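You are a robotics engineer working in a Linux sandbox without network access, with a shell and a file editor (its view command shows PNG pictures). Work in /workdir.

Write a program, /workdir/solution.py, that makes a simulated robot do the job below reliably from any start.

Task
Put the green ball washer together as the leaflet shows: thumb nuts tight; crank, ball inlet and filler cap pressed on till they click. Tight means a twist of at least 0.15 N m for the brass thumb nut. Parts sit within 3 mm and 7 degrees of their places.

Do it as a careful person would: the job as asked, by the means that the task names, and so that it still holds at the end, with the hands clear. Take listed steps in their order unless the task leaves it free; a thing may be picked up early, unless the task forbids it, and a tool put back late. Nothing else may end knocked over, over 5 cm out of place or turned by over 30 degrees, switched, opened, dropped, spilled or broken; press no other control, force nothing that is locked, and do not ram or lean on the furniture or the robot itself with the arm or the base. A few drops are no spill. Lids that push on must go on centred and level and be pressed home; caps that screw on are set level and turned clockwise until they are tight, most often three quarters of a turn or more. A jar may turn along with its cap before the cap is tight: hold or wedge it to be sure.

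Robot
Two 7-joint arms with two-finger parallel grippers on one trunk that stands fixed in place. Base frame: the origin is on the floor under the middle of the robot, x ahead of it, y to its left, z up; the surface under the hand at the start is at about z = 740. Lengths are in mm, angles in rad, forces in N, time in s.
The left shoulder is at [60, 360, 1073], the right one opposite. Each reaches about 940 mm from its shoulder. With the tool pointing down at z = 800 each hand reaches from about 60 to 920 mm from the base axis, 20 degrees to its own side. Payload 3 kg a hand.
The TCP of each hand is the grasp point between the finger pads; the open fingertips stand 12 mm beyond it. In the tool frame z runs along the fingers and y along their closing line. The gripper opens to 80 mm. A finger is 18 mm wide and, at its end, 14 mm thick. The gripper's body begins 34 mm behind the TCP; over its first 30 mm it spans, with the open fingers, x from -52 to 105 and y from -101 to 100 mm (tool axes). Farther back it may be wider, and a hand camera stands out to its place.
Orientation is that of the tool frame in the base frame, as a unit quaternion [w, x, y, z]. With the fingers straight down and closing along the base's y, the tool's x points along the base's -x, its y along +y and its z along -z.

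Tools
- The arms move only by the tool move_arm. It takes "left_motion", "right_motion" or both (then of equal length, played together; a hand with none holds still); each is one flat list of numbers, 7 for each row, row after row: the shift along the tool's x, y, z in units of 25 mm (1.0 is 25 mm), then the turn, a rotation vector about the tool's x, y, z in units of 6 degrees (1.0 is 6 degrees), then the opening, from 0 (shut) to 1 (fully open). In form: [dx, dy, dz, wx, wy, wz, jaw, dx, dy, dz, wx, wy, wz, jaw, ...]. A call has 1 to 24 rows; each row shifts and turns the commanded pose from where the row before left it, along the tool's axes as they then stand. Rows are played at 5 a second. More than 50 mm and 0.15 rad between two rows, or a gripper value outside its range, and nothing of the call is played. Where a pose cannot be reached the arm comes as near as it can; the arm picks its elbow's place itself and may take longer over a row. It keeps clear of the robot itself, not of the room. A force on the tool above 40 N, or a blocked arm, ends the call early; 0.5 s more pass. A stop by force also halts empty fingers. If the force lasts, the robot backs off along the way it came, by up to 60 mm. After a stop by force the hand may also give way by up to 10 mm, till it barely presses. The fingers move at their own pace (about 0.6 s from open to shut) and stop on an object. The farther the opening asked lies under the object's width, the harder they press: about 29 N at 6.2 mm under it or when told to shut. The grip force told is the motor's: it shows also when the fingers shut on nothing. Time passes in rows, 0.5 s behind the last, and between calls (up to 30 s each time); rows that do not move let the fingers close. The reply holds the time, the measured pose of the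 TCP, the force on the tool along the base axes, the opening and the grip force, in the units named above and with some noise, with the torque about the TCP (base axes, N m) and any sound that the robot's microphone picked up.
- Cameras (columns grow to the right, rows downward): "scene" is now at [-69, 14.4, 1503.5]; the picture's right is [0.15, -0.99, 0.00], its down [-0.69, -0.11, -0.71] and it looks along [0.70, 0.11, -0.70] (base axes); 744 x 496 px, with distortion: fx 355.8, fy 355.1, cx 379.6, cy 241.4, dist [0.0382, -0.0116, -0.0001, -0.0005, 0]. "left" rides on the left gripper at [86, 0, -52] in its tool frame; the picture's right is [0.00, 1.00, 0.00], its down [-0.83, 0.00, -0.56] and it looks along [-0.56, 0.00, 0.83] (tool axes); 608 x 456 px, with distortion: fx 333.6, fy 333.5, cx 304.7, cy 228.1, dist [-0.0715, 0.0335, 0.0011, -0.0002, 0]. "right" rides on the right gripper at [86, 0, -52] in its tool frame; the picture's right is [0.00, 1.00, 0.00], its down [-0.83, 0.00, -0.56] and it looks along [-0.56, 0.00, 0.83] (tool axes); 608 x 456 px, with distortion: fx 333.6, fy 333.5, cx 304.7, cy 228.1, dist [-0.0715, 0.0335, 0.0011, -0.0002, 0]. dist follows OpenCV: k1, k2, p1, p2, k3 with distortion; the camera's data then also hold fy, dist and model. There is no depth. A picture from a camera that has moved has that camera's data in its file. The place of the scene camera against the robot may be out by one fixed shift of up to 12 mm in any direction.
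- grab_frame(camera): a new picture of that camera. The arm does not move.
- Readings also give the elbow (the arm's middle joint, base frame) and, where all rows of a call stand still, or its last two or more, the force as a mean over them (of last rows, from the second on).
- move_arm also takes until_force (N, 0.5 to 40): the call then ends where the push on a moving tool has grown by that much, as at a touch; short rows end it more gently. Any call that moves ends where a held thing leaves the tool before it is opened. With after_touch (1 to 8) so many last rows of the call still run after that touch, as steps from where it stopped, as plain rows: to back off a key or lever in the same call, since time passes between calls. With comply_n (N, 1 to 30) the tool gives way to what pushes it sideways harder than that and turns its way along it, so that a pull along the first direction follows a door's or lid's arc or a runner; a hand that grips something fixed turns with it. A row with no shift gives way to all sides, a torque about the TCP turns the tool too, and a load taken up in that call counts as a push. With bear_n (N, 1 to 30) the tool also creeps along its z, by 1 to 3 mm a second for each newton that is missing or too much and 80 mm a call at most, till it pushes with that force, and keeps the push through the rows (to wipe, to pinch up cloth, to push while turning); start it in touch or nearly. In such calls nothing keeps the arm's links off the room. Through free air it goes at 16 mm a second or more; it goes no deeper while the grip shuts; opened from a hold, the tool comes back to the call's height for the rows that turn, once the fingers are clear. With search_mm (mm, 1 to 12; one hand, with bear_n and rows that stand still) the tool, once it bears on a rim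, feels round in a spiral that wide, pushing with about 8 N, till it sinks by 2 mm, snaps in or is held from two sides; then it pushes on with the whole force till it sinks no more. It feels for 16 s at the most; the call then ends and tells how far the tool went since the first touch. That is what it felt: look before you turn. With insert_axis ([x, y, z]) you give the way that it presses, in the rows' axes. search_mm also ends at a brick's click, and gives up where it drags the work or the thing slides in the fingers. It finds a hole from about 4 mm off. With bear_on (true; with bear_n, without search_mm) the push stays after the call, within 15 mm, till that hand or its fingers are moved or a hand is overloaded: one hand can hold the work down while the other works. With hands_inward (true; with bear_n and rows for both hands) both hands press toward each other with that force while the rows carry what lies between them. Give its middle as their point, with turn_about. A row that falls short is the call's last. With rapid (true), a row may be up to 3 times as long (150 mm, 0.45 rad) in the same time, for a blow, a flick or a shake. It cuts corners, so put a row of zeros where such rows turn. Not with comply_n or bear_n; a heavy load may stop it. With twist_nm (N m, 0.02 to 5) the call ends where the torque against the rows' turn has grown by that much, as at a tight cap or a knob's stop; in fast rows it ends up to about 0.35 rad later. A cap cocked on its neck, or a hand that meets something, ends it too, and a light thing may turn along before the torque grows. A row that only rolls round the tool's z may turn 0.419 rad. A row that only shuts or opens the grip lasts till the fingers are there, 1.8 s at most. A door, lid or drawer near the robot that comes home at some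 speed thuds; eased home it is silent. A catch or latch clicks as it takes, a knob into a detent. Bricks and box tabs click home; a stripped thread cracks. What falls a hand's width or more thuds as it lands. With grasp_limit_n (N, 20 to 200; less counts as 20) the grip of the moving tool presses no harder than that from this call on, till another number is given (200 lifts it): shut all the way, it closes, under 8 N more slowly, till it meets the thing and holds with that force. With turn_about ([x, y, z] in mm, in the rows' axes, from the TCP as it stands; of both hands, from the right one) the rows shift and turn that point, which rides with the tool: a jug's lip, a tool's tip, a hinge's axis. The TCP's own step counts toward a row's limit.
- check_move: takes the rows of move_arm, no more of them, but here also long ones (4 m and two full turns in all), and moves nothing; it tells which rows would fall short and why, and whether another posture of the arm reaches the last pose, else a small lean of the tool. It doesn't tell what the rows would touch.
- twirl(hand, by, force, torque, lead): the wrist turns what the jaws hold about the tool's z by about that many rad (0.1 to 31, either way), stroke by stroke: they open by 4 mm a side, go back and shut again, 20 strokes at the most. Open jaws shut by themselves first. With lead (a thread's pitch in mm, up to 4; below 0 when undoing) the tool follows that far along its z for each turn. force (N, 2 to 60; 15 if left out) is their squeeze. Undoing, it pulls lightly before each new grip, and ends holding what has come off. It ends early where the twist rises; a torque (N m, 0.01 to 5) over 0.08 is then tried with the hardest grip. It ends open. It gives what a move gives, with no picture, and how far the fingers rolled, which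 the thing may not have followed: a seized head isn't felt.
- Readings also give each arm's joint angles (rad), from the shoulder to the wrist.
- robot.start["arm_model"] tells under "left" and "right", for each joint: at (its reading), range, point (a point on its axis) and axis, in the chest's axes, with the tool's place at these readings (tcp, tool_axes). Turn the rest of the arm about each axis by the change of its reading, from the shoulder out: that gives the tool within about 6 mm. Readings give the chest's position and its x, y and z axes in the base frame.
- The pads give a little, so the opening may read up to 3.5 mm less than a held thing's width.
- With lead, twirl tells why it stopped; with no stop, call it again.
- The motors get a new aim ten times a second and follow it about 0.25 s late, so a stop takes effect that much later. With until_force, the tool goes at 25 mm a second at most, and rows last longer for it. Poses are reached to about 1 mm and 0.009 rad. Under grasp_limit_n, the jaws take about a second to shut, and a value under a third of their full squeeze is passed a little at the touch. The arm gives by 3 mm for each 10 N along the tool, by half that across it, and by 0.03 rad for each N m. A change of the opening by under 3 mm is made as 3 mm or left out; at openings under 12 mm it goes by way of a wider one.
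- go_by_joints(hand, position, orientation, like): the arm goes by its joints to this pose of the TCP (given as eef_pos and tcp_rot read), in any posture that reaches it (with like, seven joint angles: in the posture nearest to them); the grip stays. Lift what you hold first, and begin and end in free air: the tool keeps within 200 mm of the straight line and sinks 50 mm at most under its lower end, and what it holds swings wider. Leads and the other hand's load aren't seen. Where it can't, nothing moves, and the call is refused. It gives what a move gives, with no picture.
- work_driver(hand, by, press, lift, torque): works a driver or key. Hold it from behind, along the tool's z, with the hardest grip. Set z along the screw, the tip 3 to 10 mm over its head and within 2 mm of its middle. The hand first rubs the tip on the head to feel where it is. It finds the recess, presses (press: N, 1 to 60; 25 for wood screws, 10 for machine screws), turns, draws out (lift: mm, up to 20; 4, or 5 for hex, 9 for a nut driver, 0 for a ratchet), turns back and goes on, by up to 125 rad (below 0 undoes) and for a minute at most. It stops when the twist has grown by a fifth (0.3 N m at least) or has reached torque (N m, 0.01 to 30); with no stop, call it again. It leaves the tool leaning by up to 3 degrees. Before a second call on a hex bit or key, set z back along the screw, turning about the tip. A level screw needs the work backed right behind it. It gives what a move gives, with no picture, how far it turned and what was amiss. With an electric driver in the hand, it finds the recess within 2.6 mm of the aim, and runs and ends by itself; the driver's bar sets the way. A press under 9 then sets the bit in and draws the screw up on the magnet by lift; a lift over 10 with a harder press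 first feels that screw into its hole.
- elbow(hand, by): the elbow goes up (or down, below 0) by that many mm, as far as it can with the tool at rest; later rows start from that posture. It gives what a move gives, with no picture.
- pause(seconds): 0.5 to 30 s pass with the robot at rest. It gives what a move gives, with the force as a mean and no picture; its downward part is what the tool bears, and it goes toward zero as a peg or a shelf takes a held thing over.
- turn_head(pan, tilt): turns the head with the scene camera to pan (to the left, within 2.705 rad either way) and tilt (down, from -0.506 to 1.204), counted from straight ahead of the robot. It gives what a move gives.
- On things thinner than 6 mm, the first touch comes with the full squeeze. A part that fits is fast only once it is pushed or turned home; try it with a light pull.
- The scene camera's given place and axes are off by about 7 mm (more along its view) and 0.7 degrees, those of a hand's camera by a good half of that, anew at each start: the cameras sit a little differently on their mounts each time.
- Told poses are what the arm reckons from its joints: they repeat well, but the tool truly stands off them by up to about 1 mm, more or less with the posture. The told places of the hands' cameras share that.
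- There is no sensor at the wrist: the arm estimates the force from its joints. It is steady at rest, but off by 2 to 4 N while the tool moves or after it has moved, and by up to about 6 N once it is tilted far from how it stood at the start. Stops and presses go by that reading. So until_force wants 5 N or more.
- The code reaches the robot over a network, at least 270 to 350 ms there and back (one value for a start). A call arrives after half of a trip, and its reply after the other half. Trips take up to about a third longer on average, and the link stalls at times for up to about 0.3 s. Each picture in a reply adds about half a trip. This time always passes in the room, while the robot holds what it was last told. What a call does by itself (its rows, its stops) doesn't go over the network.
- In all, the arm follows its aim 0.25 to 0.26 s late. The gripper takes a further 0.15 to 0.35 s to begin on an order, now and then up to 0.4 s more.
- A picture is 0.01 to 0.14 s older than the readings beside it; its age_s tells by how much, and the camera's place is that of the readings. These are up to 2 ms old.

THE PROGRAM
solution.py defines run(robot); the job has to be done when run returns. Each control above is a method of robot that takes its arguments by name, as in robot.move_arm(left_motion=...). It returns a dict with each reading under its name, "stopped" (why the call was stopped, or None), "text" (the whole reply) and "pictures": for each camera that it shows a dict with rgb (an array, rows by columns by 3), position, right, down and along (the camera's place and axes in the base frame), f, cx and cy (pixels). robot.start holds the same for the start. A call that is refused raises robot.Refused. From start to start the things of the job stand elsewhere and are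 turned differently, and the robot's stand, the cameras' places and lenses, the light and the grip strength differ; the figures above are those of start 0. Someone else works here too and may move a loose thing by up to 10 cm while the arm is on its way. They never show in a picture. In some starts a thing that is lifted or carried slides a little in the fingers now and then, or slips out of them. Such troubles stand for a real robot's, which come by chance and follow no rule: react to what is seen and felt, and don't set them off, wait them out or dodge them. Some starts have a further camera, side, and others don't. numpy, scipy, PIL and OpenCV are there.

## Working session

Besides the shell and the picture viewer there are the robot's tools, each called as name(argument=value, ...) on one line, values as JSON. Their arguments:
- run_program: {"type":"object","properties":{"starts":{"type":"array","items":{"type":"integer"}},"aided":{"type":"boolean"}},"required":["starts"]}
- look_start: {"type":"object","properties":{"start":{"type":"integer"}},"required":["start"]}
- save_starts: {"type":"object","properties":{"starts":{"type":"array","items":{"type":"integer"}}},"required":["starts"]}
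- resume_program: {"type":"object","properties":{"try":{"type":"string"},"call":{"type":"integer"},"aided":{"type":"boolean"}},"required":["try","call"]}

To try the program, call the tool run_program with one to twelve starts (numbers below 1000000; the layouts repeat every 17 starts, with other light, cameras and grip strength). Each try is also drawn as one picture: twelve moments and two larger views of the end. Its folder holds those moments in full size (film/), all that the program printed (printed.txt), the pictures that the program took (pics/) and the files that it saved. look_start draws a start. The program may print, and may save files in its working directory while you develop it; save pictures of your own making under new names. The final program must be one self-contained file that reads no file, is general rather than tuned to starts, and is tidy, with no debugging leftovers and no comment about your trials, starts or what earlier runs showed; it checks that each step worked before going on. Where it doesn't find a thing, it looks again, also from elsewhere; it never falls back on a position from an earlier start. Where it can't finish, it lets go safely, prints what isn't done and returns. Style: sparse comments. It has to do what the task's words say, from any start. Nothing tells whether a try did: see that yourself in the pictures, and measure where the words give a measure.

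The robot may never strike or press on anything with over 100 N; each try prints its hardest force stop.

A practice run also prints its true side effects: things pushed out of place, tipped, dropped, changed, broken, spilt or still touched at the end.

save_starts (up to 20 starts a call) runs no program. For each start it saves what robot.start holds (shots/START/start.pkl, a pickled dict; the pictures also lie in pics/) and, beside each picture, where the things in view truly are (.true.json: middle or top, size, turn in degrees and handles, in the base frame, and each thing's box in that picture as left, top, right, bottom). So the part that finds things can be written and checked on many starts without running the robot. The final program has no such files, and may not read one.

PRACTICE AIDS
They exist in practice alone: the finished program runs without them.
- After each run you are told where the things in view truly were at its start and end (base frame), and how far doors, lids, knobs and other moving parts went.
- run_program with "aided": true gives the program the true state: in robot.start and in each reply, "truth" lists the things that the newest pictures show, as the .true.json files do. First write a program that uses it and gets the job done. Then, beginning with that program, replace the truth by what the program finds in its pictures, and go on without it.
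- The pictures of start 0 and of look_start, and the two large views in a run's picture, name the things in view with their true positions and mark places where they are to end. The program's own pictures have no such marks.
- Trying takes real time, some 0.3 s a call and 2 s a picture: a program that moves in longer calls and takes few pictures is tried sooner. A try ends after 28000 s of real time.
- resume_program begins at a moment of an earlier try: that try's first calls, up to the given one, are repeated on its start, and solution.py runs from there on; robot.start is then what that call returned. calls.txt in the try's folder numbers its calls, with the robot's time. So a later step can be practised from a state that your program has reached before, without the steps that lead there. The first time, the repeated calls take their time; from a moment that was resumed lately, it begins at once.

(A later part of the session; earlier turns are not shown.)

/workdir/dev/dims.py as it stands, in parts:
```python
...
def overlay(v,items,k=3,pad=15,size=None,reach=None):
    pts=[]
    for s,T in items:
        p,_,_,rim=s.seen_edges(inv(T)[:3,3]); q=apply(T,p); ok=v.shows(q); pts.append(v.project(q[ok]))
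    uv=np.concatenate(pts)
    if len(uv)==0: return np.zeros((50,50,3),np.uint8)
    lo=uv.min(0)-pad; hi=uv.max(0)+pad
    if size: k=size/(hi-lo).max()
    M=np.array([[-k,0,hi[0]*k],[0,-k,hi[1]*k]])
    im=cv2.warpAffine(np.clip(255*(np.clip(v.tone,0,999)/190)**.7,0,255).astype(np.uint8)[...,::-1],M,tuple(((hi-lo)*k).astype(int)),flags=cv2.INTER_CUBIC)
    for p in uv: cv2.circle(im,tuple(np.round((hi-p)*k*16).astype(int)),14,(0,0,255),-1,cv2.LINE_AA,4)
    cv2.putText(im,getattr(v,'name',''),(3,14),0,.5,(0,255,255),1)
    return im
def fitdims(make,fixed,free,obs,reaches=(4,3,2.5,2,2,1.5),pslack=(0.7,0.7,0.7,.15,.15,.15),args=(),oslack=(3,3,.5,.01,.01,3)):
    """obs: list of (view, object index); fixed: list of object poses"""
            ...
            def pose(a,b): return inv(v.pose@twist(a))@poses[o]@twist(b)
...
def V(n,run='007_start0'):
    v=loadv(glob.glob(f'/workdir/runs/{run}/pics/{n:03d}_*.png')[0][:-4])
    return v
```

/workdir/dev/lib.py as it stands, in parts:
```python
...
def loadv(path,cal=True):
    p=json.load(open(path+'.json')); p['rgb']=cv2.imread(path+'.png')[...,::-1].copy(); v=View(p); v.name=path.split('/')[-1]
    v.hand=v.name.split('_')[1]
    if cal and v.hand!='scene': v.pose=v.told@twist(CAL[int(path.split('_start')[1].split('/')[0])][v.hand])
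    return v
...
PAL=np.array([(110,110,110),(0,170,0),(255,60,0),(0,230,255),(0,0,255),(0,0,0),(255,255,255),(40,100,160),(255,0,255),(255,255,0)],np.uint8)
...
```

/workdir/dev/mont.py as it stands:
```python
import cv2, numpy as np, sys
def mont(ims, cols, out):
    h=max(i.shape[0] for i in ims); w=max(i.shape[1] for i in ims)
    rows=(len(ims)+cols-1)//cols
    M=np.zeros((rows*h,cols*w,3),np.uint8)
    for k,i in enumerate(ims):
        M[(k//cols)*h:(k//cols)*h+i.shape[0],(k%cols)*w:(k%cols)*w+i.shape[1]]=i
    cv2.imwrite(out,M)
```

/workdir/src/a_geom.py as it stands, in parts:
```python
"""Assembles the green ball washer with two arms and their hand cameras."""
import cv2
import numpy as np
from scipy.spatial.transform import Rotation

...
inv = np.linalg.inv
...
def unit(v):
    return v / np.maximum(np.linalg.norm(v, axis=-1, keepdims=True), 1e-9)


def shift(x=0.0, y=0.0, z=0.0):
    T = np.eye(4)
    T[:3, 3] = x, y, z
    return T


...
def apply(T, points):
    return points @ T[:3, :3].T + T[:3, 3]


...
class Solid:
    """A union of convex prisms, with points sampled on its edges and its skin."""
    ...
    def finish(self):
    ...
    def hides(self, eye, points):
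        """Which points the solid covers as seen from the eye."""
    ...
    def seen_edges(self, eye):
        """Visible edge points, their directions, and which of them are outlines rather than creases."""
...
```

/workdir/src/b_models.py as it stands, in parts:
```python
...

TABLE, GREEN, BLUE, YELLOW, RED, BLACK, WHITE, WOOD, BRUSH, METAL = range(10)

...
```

View /workdir/v/a.png

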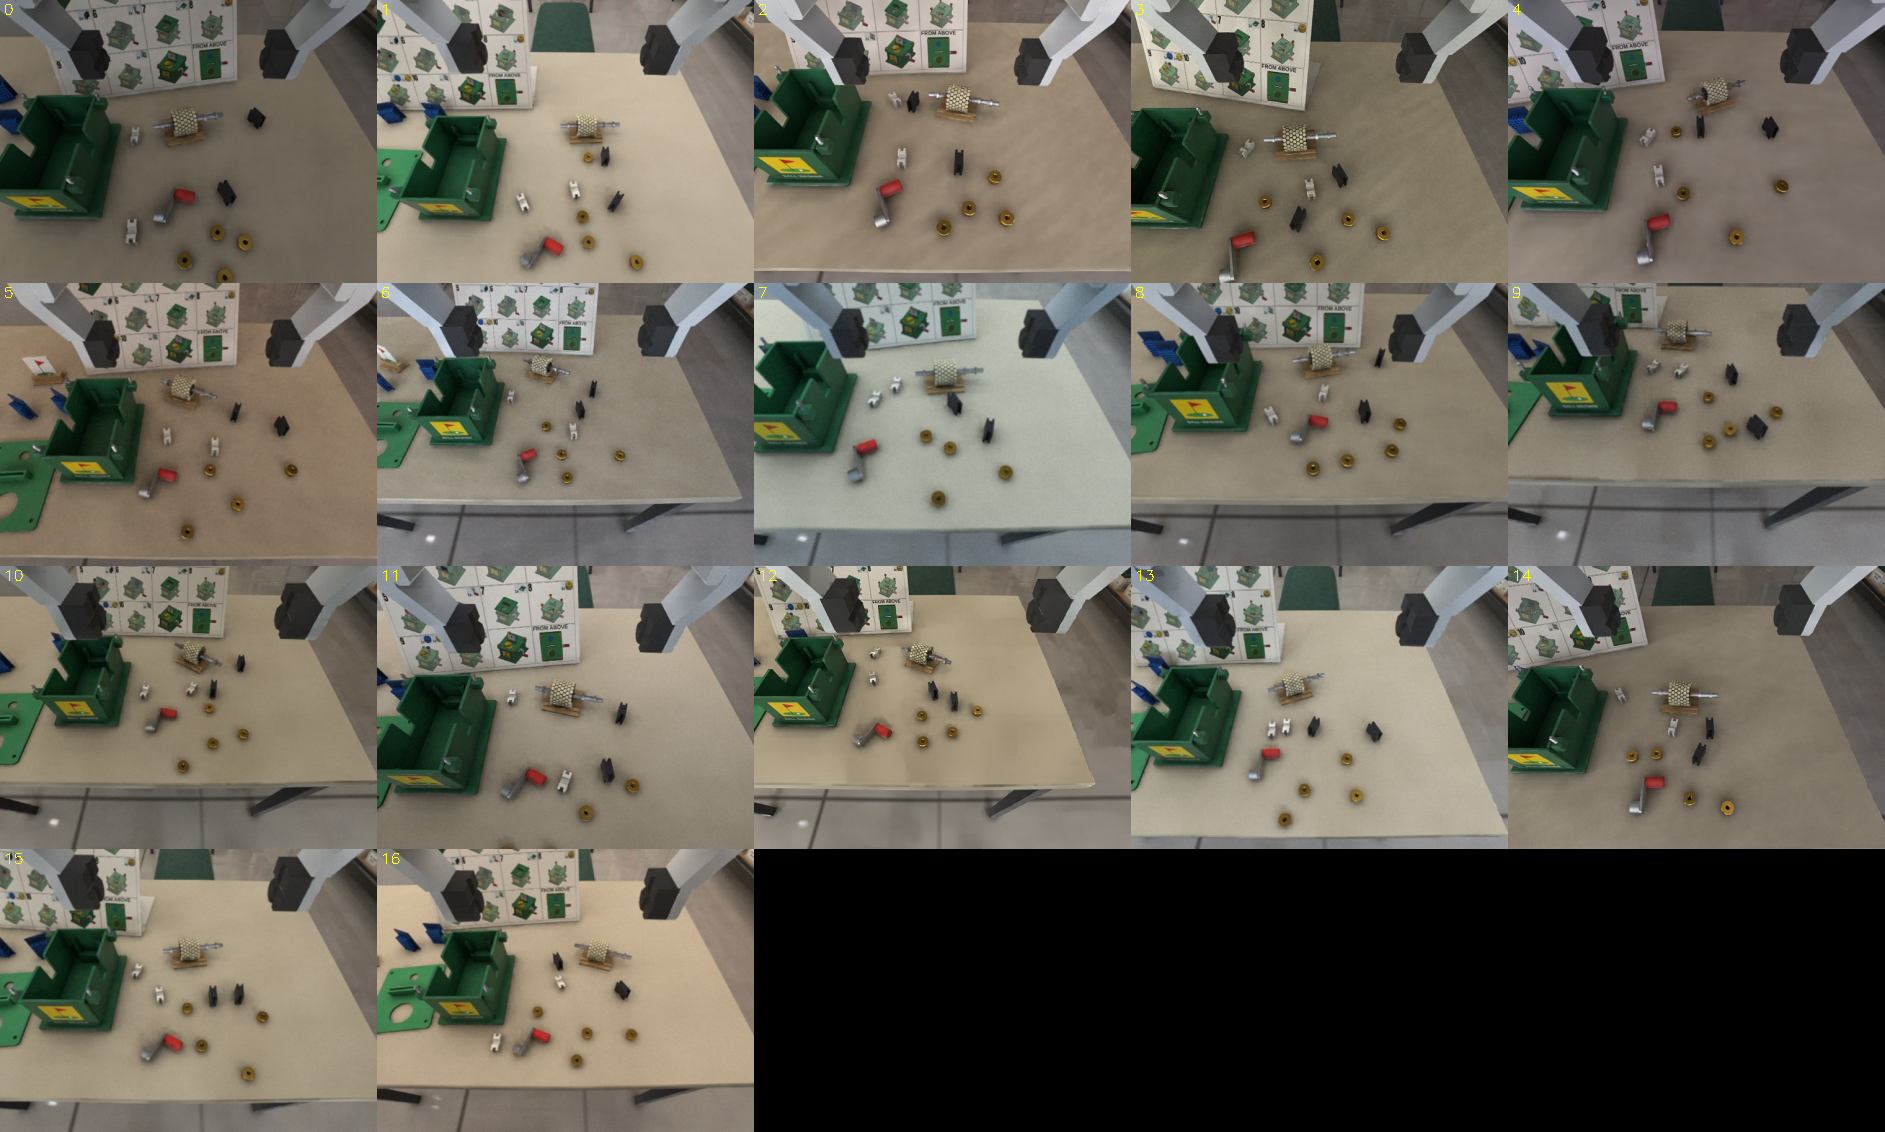

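View /workdir/v/b.png

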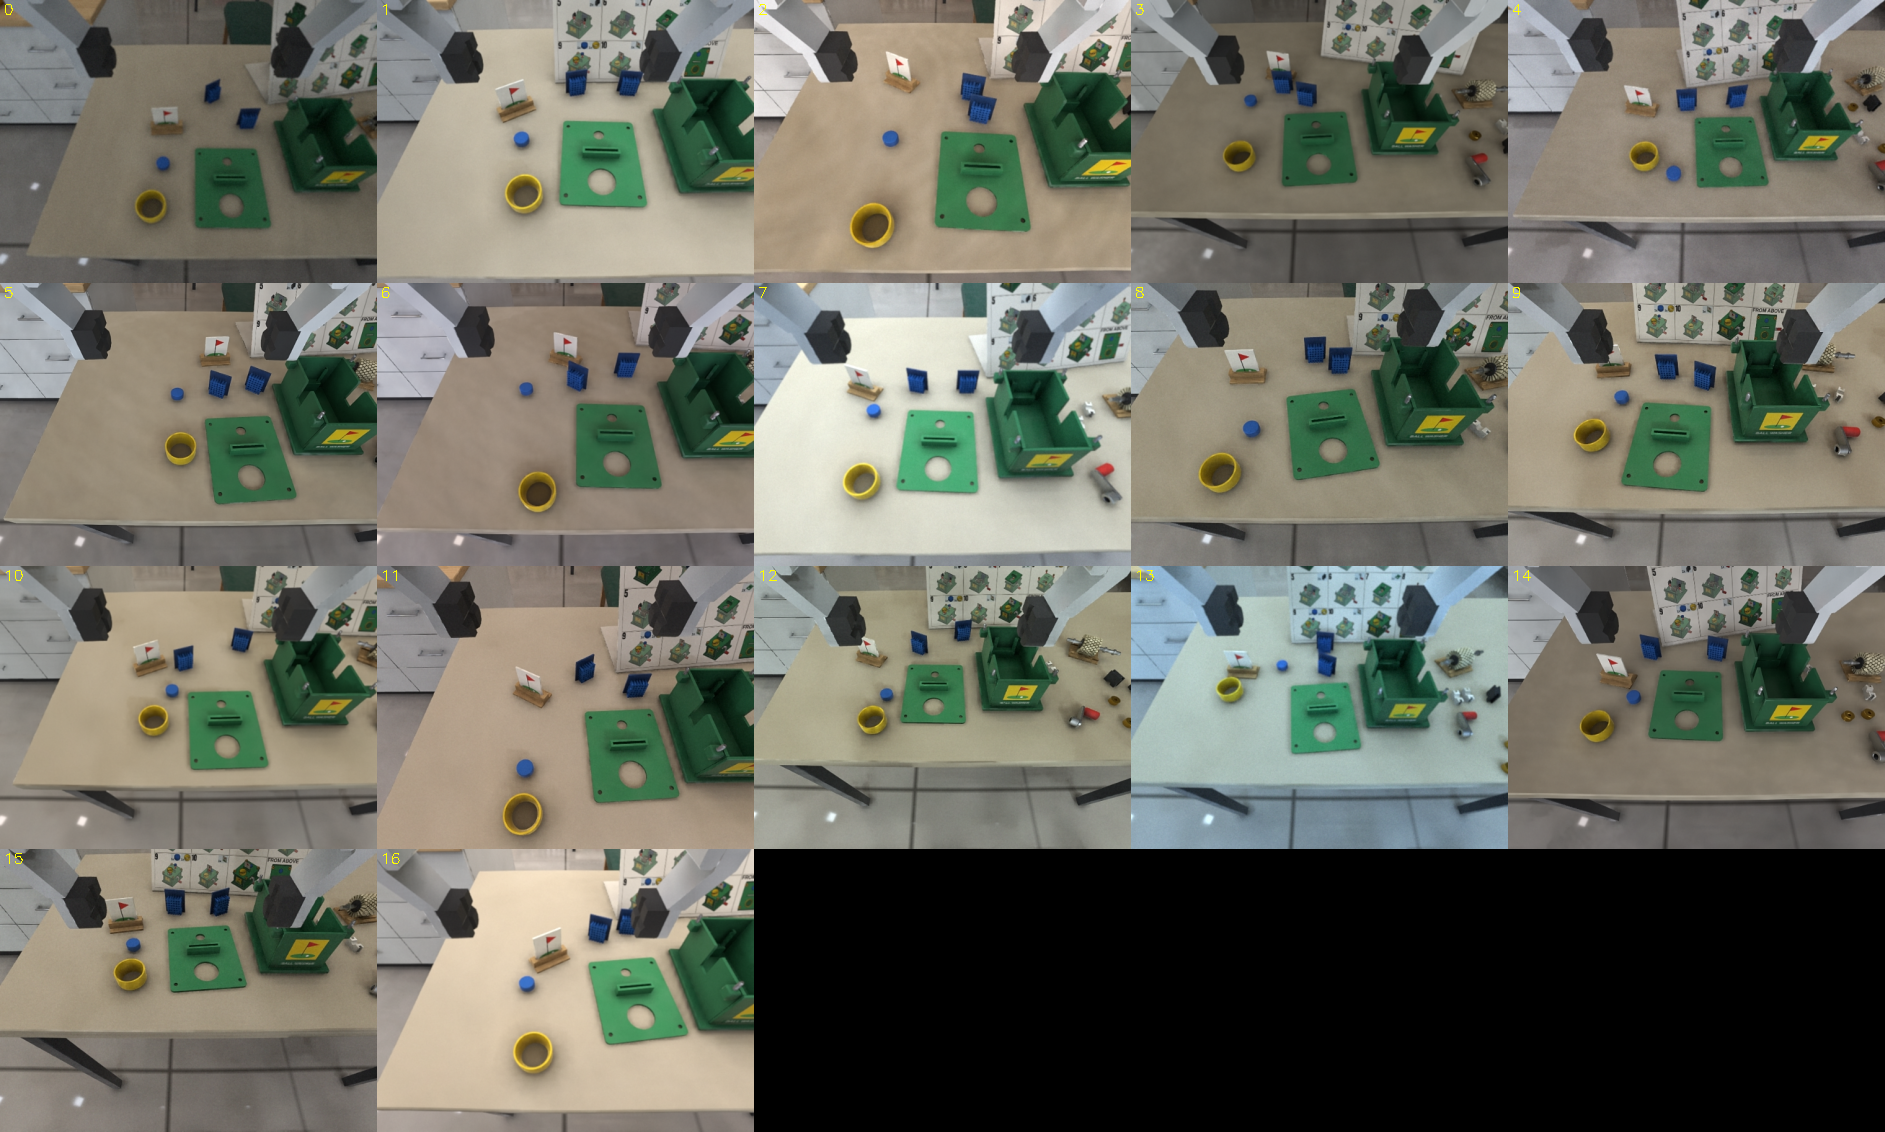

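```bash
cd /workdir; export OMP_NUM_THREADS=1 OPENBLAS_NUM_THREADS=1; python3 - <<'E'
s=open('src/b_models.py').read()
s=s.replace("TABLE, GREEN, BLUE, YELLOW, RED, BLACK, WHITE, WOOD, BRUSH, METAL = range(10)","TABLE, GREEN, BLUE, YELLOW, RED, BLACK, PALE, WOOD = range(8)")
for w in ('WHITE','METAL','BRUSH'): s=s.replace(w,'PALE')
open('src/b_models.py','w').write(s)
s=open('src/a_geom.py').read()
s=s.replace("import numpy as np\n","from functools import cached_property\n\nimport cv2\nimport numpy as np\nfrom scipy.spatial import cKDTree\n").replace('"""\nimport cv2\n','"""\n',1)
open('src/a_geom.py','w').write(s)
E
head -12 src/a_geom.py
cat > src/c_vision.py <<'E'
# ---------------------------------------------------------------- pictures

def blur(image, sigma):
    return cv2.GaussianBlur(image, (0, 0), sigma)


def disc(radius):
    return cv2.getStructuringElement(cv2.MORPH_ELLIPSE, (2 * round(radius) + 1,) * 2)


class View:
    """One picture with its lens and the pose of its camera."""

    def __init__(self, picture, level=740.0):
        self.rgb = np.asarray(picture['rgb'])[..., :3]
        self.size = np.array(self.rgb.shape[1::-1])
        self.focal = np.array([picture['f'], picture.get('fy', picture['f'])])
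        self.centre = np.array([picture['cx'], picture['cy']])
        self.lens = np.array(picture.get('dist', np.zeros(5)), float)
        u, _, vt = np.linalg.svd(np.array([picture['right'], picture['down'], picture['along']], float).T)
        self.told = shift(*picture['position'])
        self.told[:3, :3] = u @ vt
        self.pose = self.told
        self.level = level
        self.blockers = []
        tone = self.rgb.astype(np.float32)
        self.tone = blur(tone * np.float32(120 / np.percentile(tone, 70)), 0.6)

    def local(self, T):
        return inv(self.pose) @ T

    def project(self, points):
        """Pixels of points given in the camera's axes."""
        n = points[..., :2] / np.maximum(points[..., 2:], 1.0)
        x, y = n[..., 0], n[..., 1]
        k1, k2, p1, p2, k3 = self.lens
        r = np.minimum(x * x + y * y, 2.0)
        skew = np.stack([2 * p1 * x * y + p2 * (r + 2 * x * x), p1 * (r + 2 * y * y) + 2 * p2 * x * y], -1)
        pixels = (n * (1 + r * (k1 + r * (k2 + r * k3)))[..., None] + skew) * self.focal + self.centre
        return np.clip(pixels, -9000, 9000)

    def pixels(self, points):
        return self.project(apply(inv(self.pose), points))

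    def on_level(self, pixels, z):
        K = np.array([[self.focal[0], 0, self.centre[0]], [0, self.focal[1], self.centre[1]], [0, 0, 1]])
        n = cv2.undistortPoints(np.asarray(pixels, float).reshape(-1, 1, 2), K, self.lens).reshape(-1, 2)
        rays = np.c_[n, np.ones(len(n))] @ self.pose[:3, :3].T
        return self.pose[:3, 3] + rays * (z - self.pose[2, 3]) / np.minimum(rays[:, 2:], -1e-3)

    def shows(self, points, but=None):
        """Which points in the camera's axes lie in the picture with nothing known in front of them."""
        uv = self.project(points)
        ok = (points[:, 2] > 20) & (uv > 3).all(1) & (uv < self.size - 4).all(1)
        rays = unit(points)
        for owner, solid, T in self.blockers:
            if owner is not but:
                middle = apply(T, solid.middle)
                near = ok & (np.linalg.norm(np.cross(rays, middle), axis=1) < solid.radius)
                if near.any():
                    back = inv(T)
                    ok[near] = ~solid.hides(back[:3, 3], apply(back, points[near]))
        return ok

    def paint(self, canvas, solid, T, colour=None, origin=(0, 0)):
        """Draws a solid at T in the camera's axes, far pieces first."""
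        pieces = [apply(T, b) for b in solid.bounds]
        for i in np.argsort([-np.linalg.norm(p.mean(0)) for p in pieces]):
            if pieces[i][:, 2].max() > 20:
                outline = cv2.convexHull(np.round((self.project(pieces[i]) - origin) * 8).astype(np.int32))
                cv2.fillConvexPoly(canvas, outline, int(solid.colours[i] if colour is None else colour), shift=3)
        return canvas

    def sample(self, image, pixels):
        uv = np.ascontiguousarray(pixels, np.float32).reshape(len(pixels), -1, 2)
        values = cv2.remap(image, uv, None, cv2.INTER_LINEAR, borderMode=cv2.BORDER_REPLICATE)
        return values.reshape(pixels.shape[:-1] + image.shape[2:])

    @cached_property
    def colours(self):
        """The colour class of each pixel, judged against the table top near it."""
        log = np.log(blur(self.tone, 0.7) + 8)
        look = np.dstack([log[..., 0] - log[..., 1], log[..., 2] - log[..., 1], log.mean(2)])
        coarse = cv2.resize(look, None, fx=0.125, fy=0.125, interpolation=cv2.INTER_AREA)
        grid = np.mgrid[:coarse.shape[0], :coarse.shape[1]][::-1].reshape(2, -1).T * 8 + 3.5
        ground = self.on_level(grid, self.level).reshape(coarse.shape)
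        bare = (np.abs(ground[..., 0] - 700) < 200) & (np.abs(ground[..., 1] - 80) < 520)
        bare &= (np.abs(coarse[..., :2] - (0.04, -0.12)) < 0.22).all(2) & (coarse[..., 2] > 4.2)
        table = np.float32([0.06, -0.13, 4.8])
        for band in (1.0, 0.1, 0.05):
            bare &= (np.abs(coarse - table) < (band, band, 5 * band)).all(2)
            table = np.median(coarse[bare], 0) if bare.sum() > 20 else table
        weight = bare[..., None].astype(np.float32)
        nearby = blur((coarse - table) * weight, 3) / (blur(weight, 3)[..., None] + 0.02)
        red, blue, light = np.moveaxis(look - table - cv2.resize(nearby, tuple(self.size)), 2, 0)
        slope = np.hypot(*np.gradient(look[..., 2]))
        scale = self.focal[0] / max(self.pose[2, 3] - self.level, 100)
        odd = ((light > 0.1) | (blue > 0.055) | (slope > 0.045)).astype(np.uint8)
        odd = cv2.erode(cv2.morphologyEx(odd, cv2.MORPH_CLOSE, disc(2.5 * scale)), disc(1))
        dark = cv2.morphologyEx((light < -0.62).astype(np.uint8), cv2.MORPH_OPEN, disc(1.2 * scale))
        classes = np.where(odd, PALE, TABLE).astype(np.uint8)
        classes[(blue < -0.13) & (red > 0.06)] = WOOD
        classes[(dark > 0) & (blue > -0.1)] = BLACK
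        classes[(blue < -0.42) & (red > -0.2)] = YELLOW
        classes[red < -0.3] = GREEN
        classes[(blue > 0.4) & (red < -0.25)] = BLUE
        classes[(red > 0.45) & (blue > -0.3)] = RED
        return classes

    def find_edges(self, pixels, normals, reach):
        """Offset along each normal to the likeliest edge in reach, and how clear that edge is."""
        steps = np.arange(-reach - 1.5, reach + 1.6, 0.5)
        line = pixels[:, None] + steps[:, None] * normals[:, None]
        across = normals[:, None, ::-1] * (1.2, -1.2)
        profile = sum(self.sample(self.tone, line + k * across) for k in (-1, 0, 1)) / 3
        slope = np.linalg.norm(profile[:, 4:] - profile[:, :-4], axis=2) / 2
        left, mid, right = slope[:, :-2], slope[:, 1:-1], slope[:, 2:]
        steps = steps[3:-3]
        score = ((mid >= left) & (mid > right)) * mid / (mid + 12) * np.exp(-(steps / reach) ** 2)
        row, best = np.arange(len(mid)), score.argmax(1)
        left, mid, right = left[row, best], mid[row, best], right[row, best]
        offset = steps[best] + 0.25 * np.clip((right - left) / np.maximum(2 * mid - left - right, 1e-6), -1, 1)
        return offset, (score[row, best] > 0) * mid ** 2 / (mid ** 2 + 25)


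def match_edges(view, owner, solid, T, reach):
    """Pairs the visible edges of a solid, at T in the camera's axes, with edges in the picture."""
    points, along, outline = solid.seen_edges(inv(T)[:3, 3])
    keep = view.shows(apply(T, points), owner)
    points, along, outline = points[keep], along[keep], outline[keep]
    uv = view.project(apply(T, points))
    direction = view.project(apply(T, points + 0.2 * along)) - uv
    normals = unit(direction)[:, ::-1] * (1, -1)
    if len(points) == 0:
        return points, uv, normals, np.zeros(0), np.zeros(0)
    offset, clear = view.find_edges(uv, normals, reach)
    spacing = np.linalg.norm(direction, axis=1) * solid.step / 0.2
    weight = np.minimum(1, spacing / 2.5)
    i, j = cKDTree(uv).query_pairs(reach + 1.5 + np.median(spacing) / 2, output_type='ndarray').T
    for a, b in ((i, j), (j, i)):
        gap = np.abs(((uv[b] - uv[a]) * normals[a]).sum(1))
        twin = (np.abs((normals[a] * normals[b]).sum(1)) > 0.9) & (gap < reach + 1.5)
        twin &= np.linalg.norm(np.cross(points[b] - points[a], along[a]), axis=1) > 1.2
        weight[a[twin & outline[b]]] *= np.where(outline[a[twin & outline[b]]], 0.6, 0.1)
    return points, uv + offset[:, None] * normals, normals, clear, weight


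def fit_edges(sightings, slack, reaches=(6, 4, 2.5, 2), start=None):
    """Fits x so that each (view, owner, solid, pose(x) in the camera's axes) lies on the picture's edges.

    slack is how far each number of x may be from zero. Returns x and, for each sighting,
    the share of its edges that were found in place.
    """
    slack = np.asarray(slack, float)
    x = np.zeros(len(slack)) if start is None else np.array(start, float)
    for reach in reaches:
        matches = [match_edges(view, owner, solid, pose(x), reach) for view, owner, solid, pose in sightings]
        clear, weight = (np.concatenate([m[k] for m in matches]) for k in (3, 4))

        def misses(x):
            return np.concatenate([((s[0].project(apply(s[3](x), m[0])) - m[1]) * m[2]).sum(1)
                                   for s, m in zip(sightings, matches)])

        miss = misses(x)
        J = np.stack([(misses(x + 0.01 * e) - miss) / 0.01 for e in np.eye(len(x))], 1)
        step = np.zeros(len(x))
        for scale in (0.8, 0.5, 0.3, 0.25, 0.25):
            w = clear * weight / (1 + ((miss + J @ step) / (scale * reach)) ** 2) ** 2
            step = -np.linalg.solve((J.T * w) @ J + np.diag(slack ** -2), (J.T * w) @ miss + x / slack ** 2)
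        x = x + step
    hits = weight * np.minimum(1, 2 * clear) * (np.abs(miss + J @ step) < 1.0)
    ends = np.cumsum([len(m[3]) for m in matches])[:-1]
    return x, [h.sum() / (w.sum() + 2) for h, w in zip(np.split(hits, ends), np.split(weight, ends))]


E
cat > dev/t.py <<'E'
exec(open('/workdir/dev/lib.py').read())
ims=[]
for st in (0,1,2,3,7,12,13,16):
  for c in ('right','left'):
    v=loadv(f'/workdir/shots/{st}/pics/000_{c}',False); i=PAL[v.colours][::-1,::-1]; i=cv2.resize(i,None,fx=.75,fy=.75,interpolation=cv2.INTER_AREA); cv2.putText(i,str(st),(3,14),0,.5,(0,255,255),1); ims.append(i)
mont(ims,4,f'/workdir/v/a.png')
E
python3 dev/t.py
```

```text
"""Assembles the green ball washer with two arms and their hand cameras."""
from functools import cached_property

import cv2
import numpy as np
from scipy.spatial import cKDTree
from scipy.spatial.transform import Rotation

X, Y, Z = np.eye(3)
inv = np.linalg.inv
rad = np.radians
```

View /workdir/v/a.png

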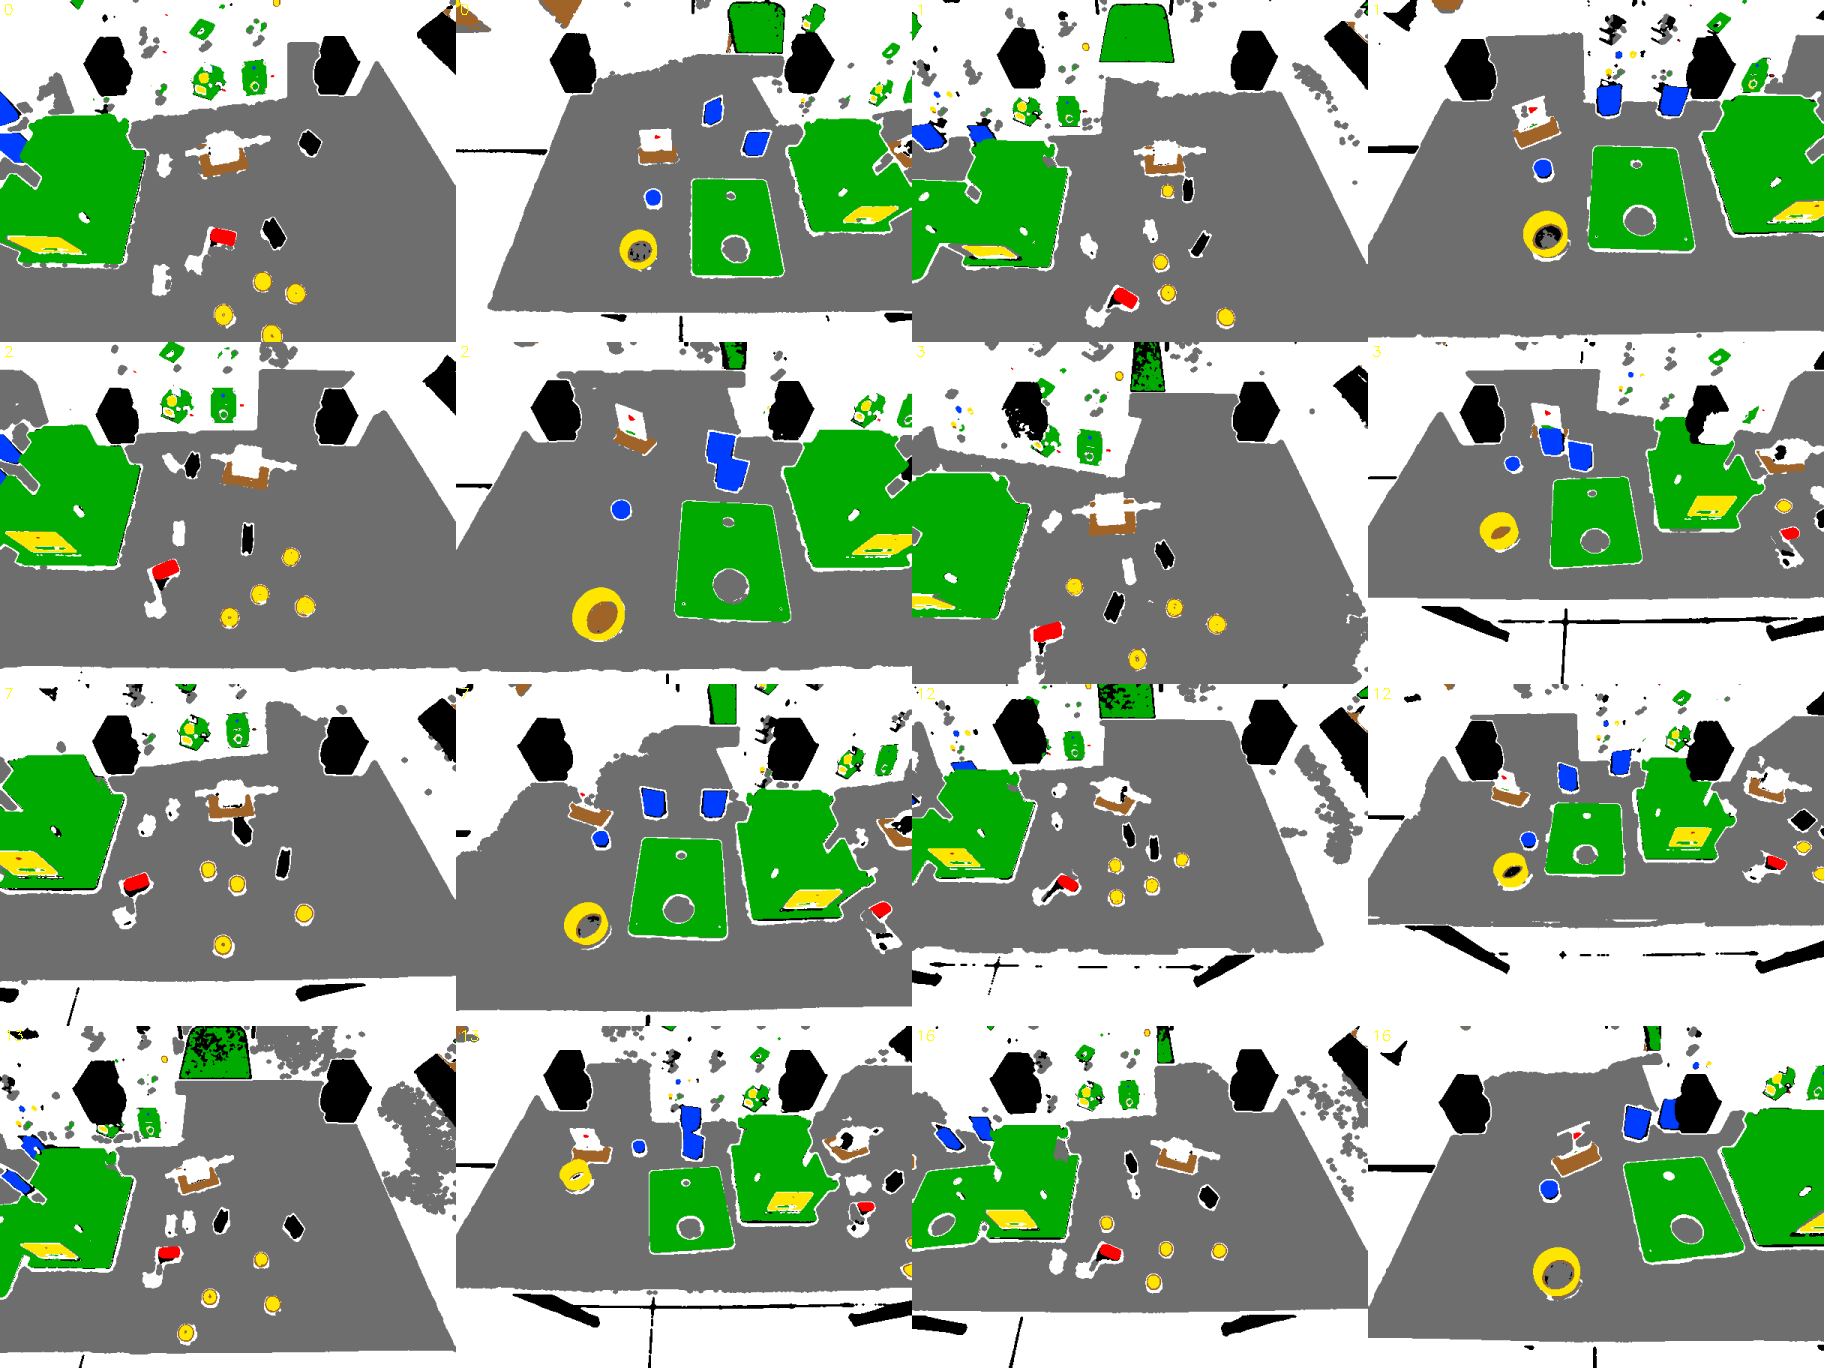

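```bash
cd /workdir; export OMP_NUM_THREADS=1 OPENBLAS_NUM_THREADS=1; sed -i 's/p,_,_,rim=s.seen_edges/p,_,_,rim=s.seen_edges/' dev/dims.py; cat > dev/t.py <<'E'
exec(open('/workdir/dev/dims.py').read())
def make_stand(bx=18,by=38,bh=5,rx=8,ry_=38,rh=22,ri=2.5):
    s=Solid(2.0,0.5); s.box(-bx,bx,-by,by,0,bh,0); s.box(ri,rx,-ry_,ry_,bh,rh,0); s.box(-rx,-ri,-ry_,ry_,bh,rh,0); s.box(-2,2,-30,30,5,75,0); return s.finish()
def make_cradle(bx=30,by=32,bh=4,r0=16,r1=24,ry_=32,rh=12):
    s=Solid(2.0,0.5); s.box(-bx,bx,-by,by,0,bh,0); s.box(r0,r1,-ry_,ry_,bh,rh,0); s.box(-r1,-r0,-ry_,ry_,bh,rh,0); s.rod(0,32,26,-22,22,0,T=ALONG_Y); return s.finish()
S,f1,D=fitdims(make_stand,[shift(799,402,740)@rz(3)],['bx','by','bh','rx','ry_','rh'],[(V(n),0) for n in (147,158,161,164)],reaches=(8,8,6,6,4,3,2,2))
S2,f2,D=fitdims(make_cradle,[shift(805,-166,740)@rz(13)@shift(0,10,0)],['bx','by','bh','r0','r1','ry_','rh'],[(V(n),0) for n in (90,94,97,106)],reaches=(8,8,6,6,4,3,2,2))
mont([overlay(v,[(S,T)],size=440,pad=25) for v,T in f1]+[overlay(v,[(S2,T)],size=440,pad=25) for v,T in f2],4,'/workdir/v/a.png')
E
python3 dev/t.py
```

```text
make_stand bx=21.06(0.12), by=39.06(0.19), bh=0.66(0.15), rx=8.64(0.12), ry_=40.48(0.14), rh=21.90(0.14) med 0.423
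 obj [[ 0.29 -0.64 -0.05 -0.    0.   -0.02]] view sd [0.54 0.73 0.74 0.13 0.08 0.12]
make_cradle bx=31.25(0.11), by=31.35(0.23), bh=1.75(0.23), r0=15.01(0.12), r1=22.31(0.08), ry_=32.81(0.31), rh=9.44(0.17) med 0.476
 obj [[ 1.23  0.44 -1.02 -0.    0.    0.24]] view sd [0.49 0.29 0.75 0.04 0.07 0.02]
```

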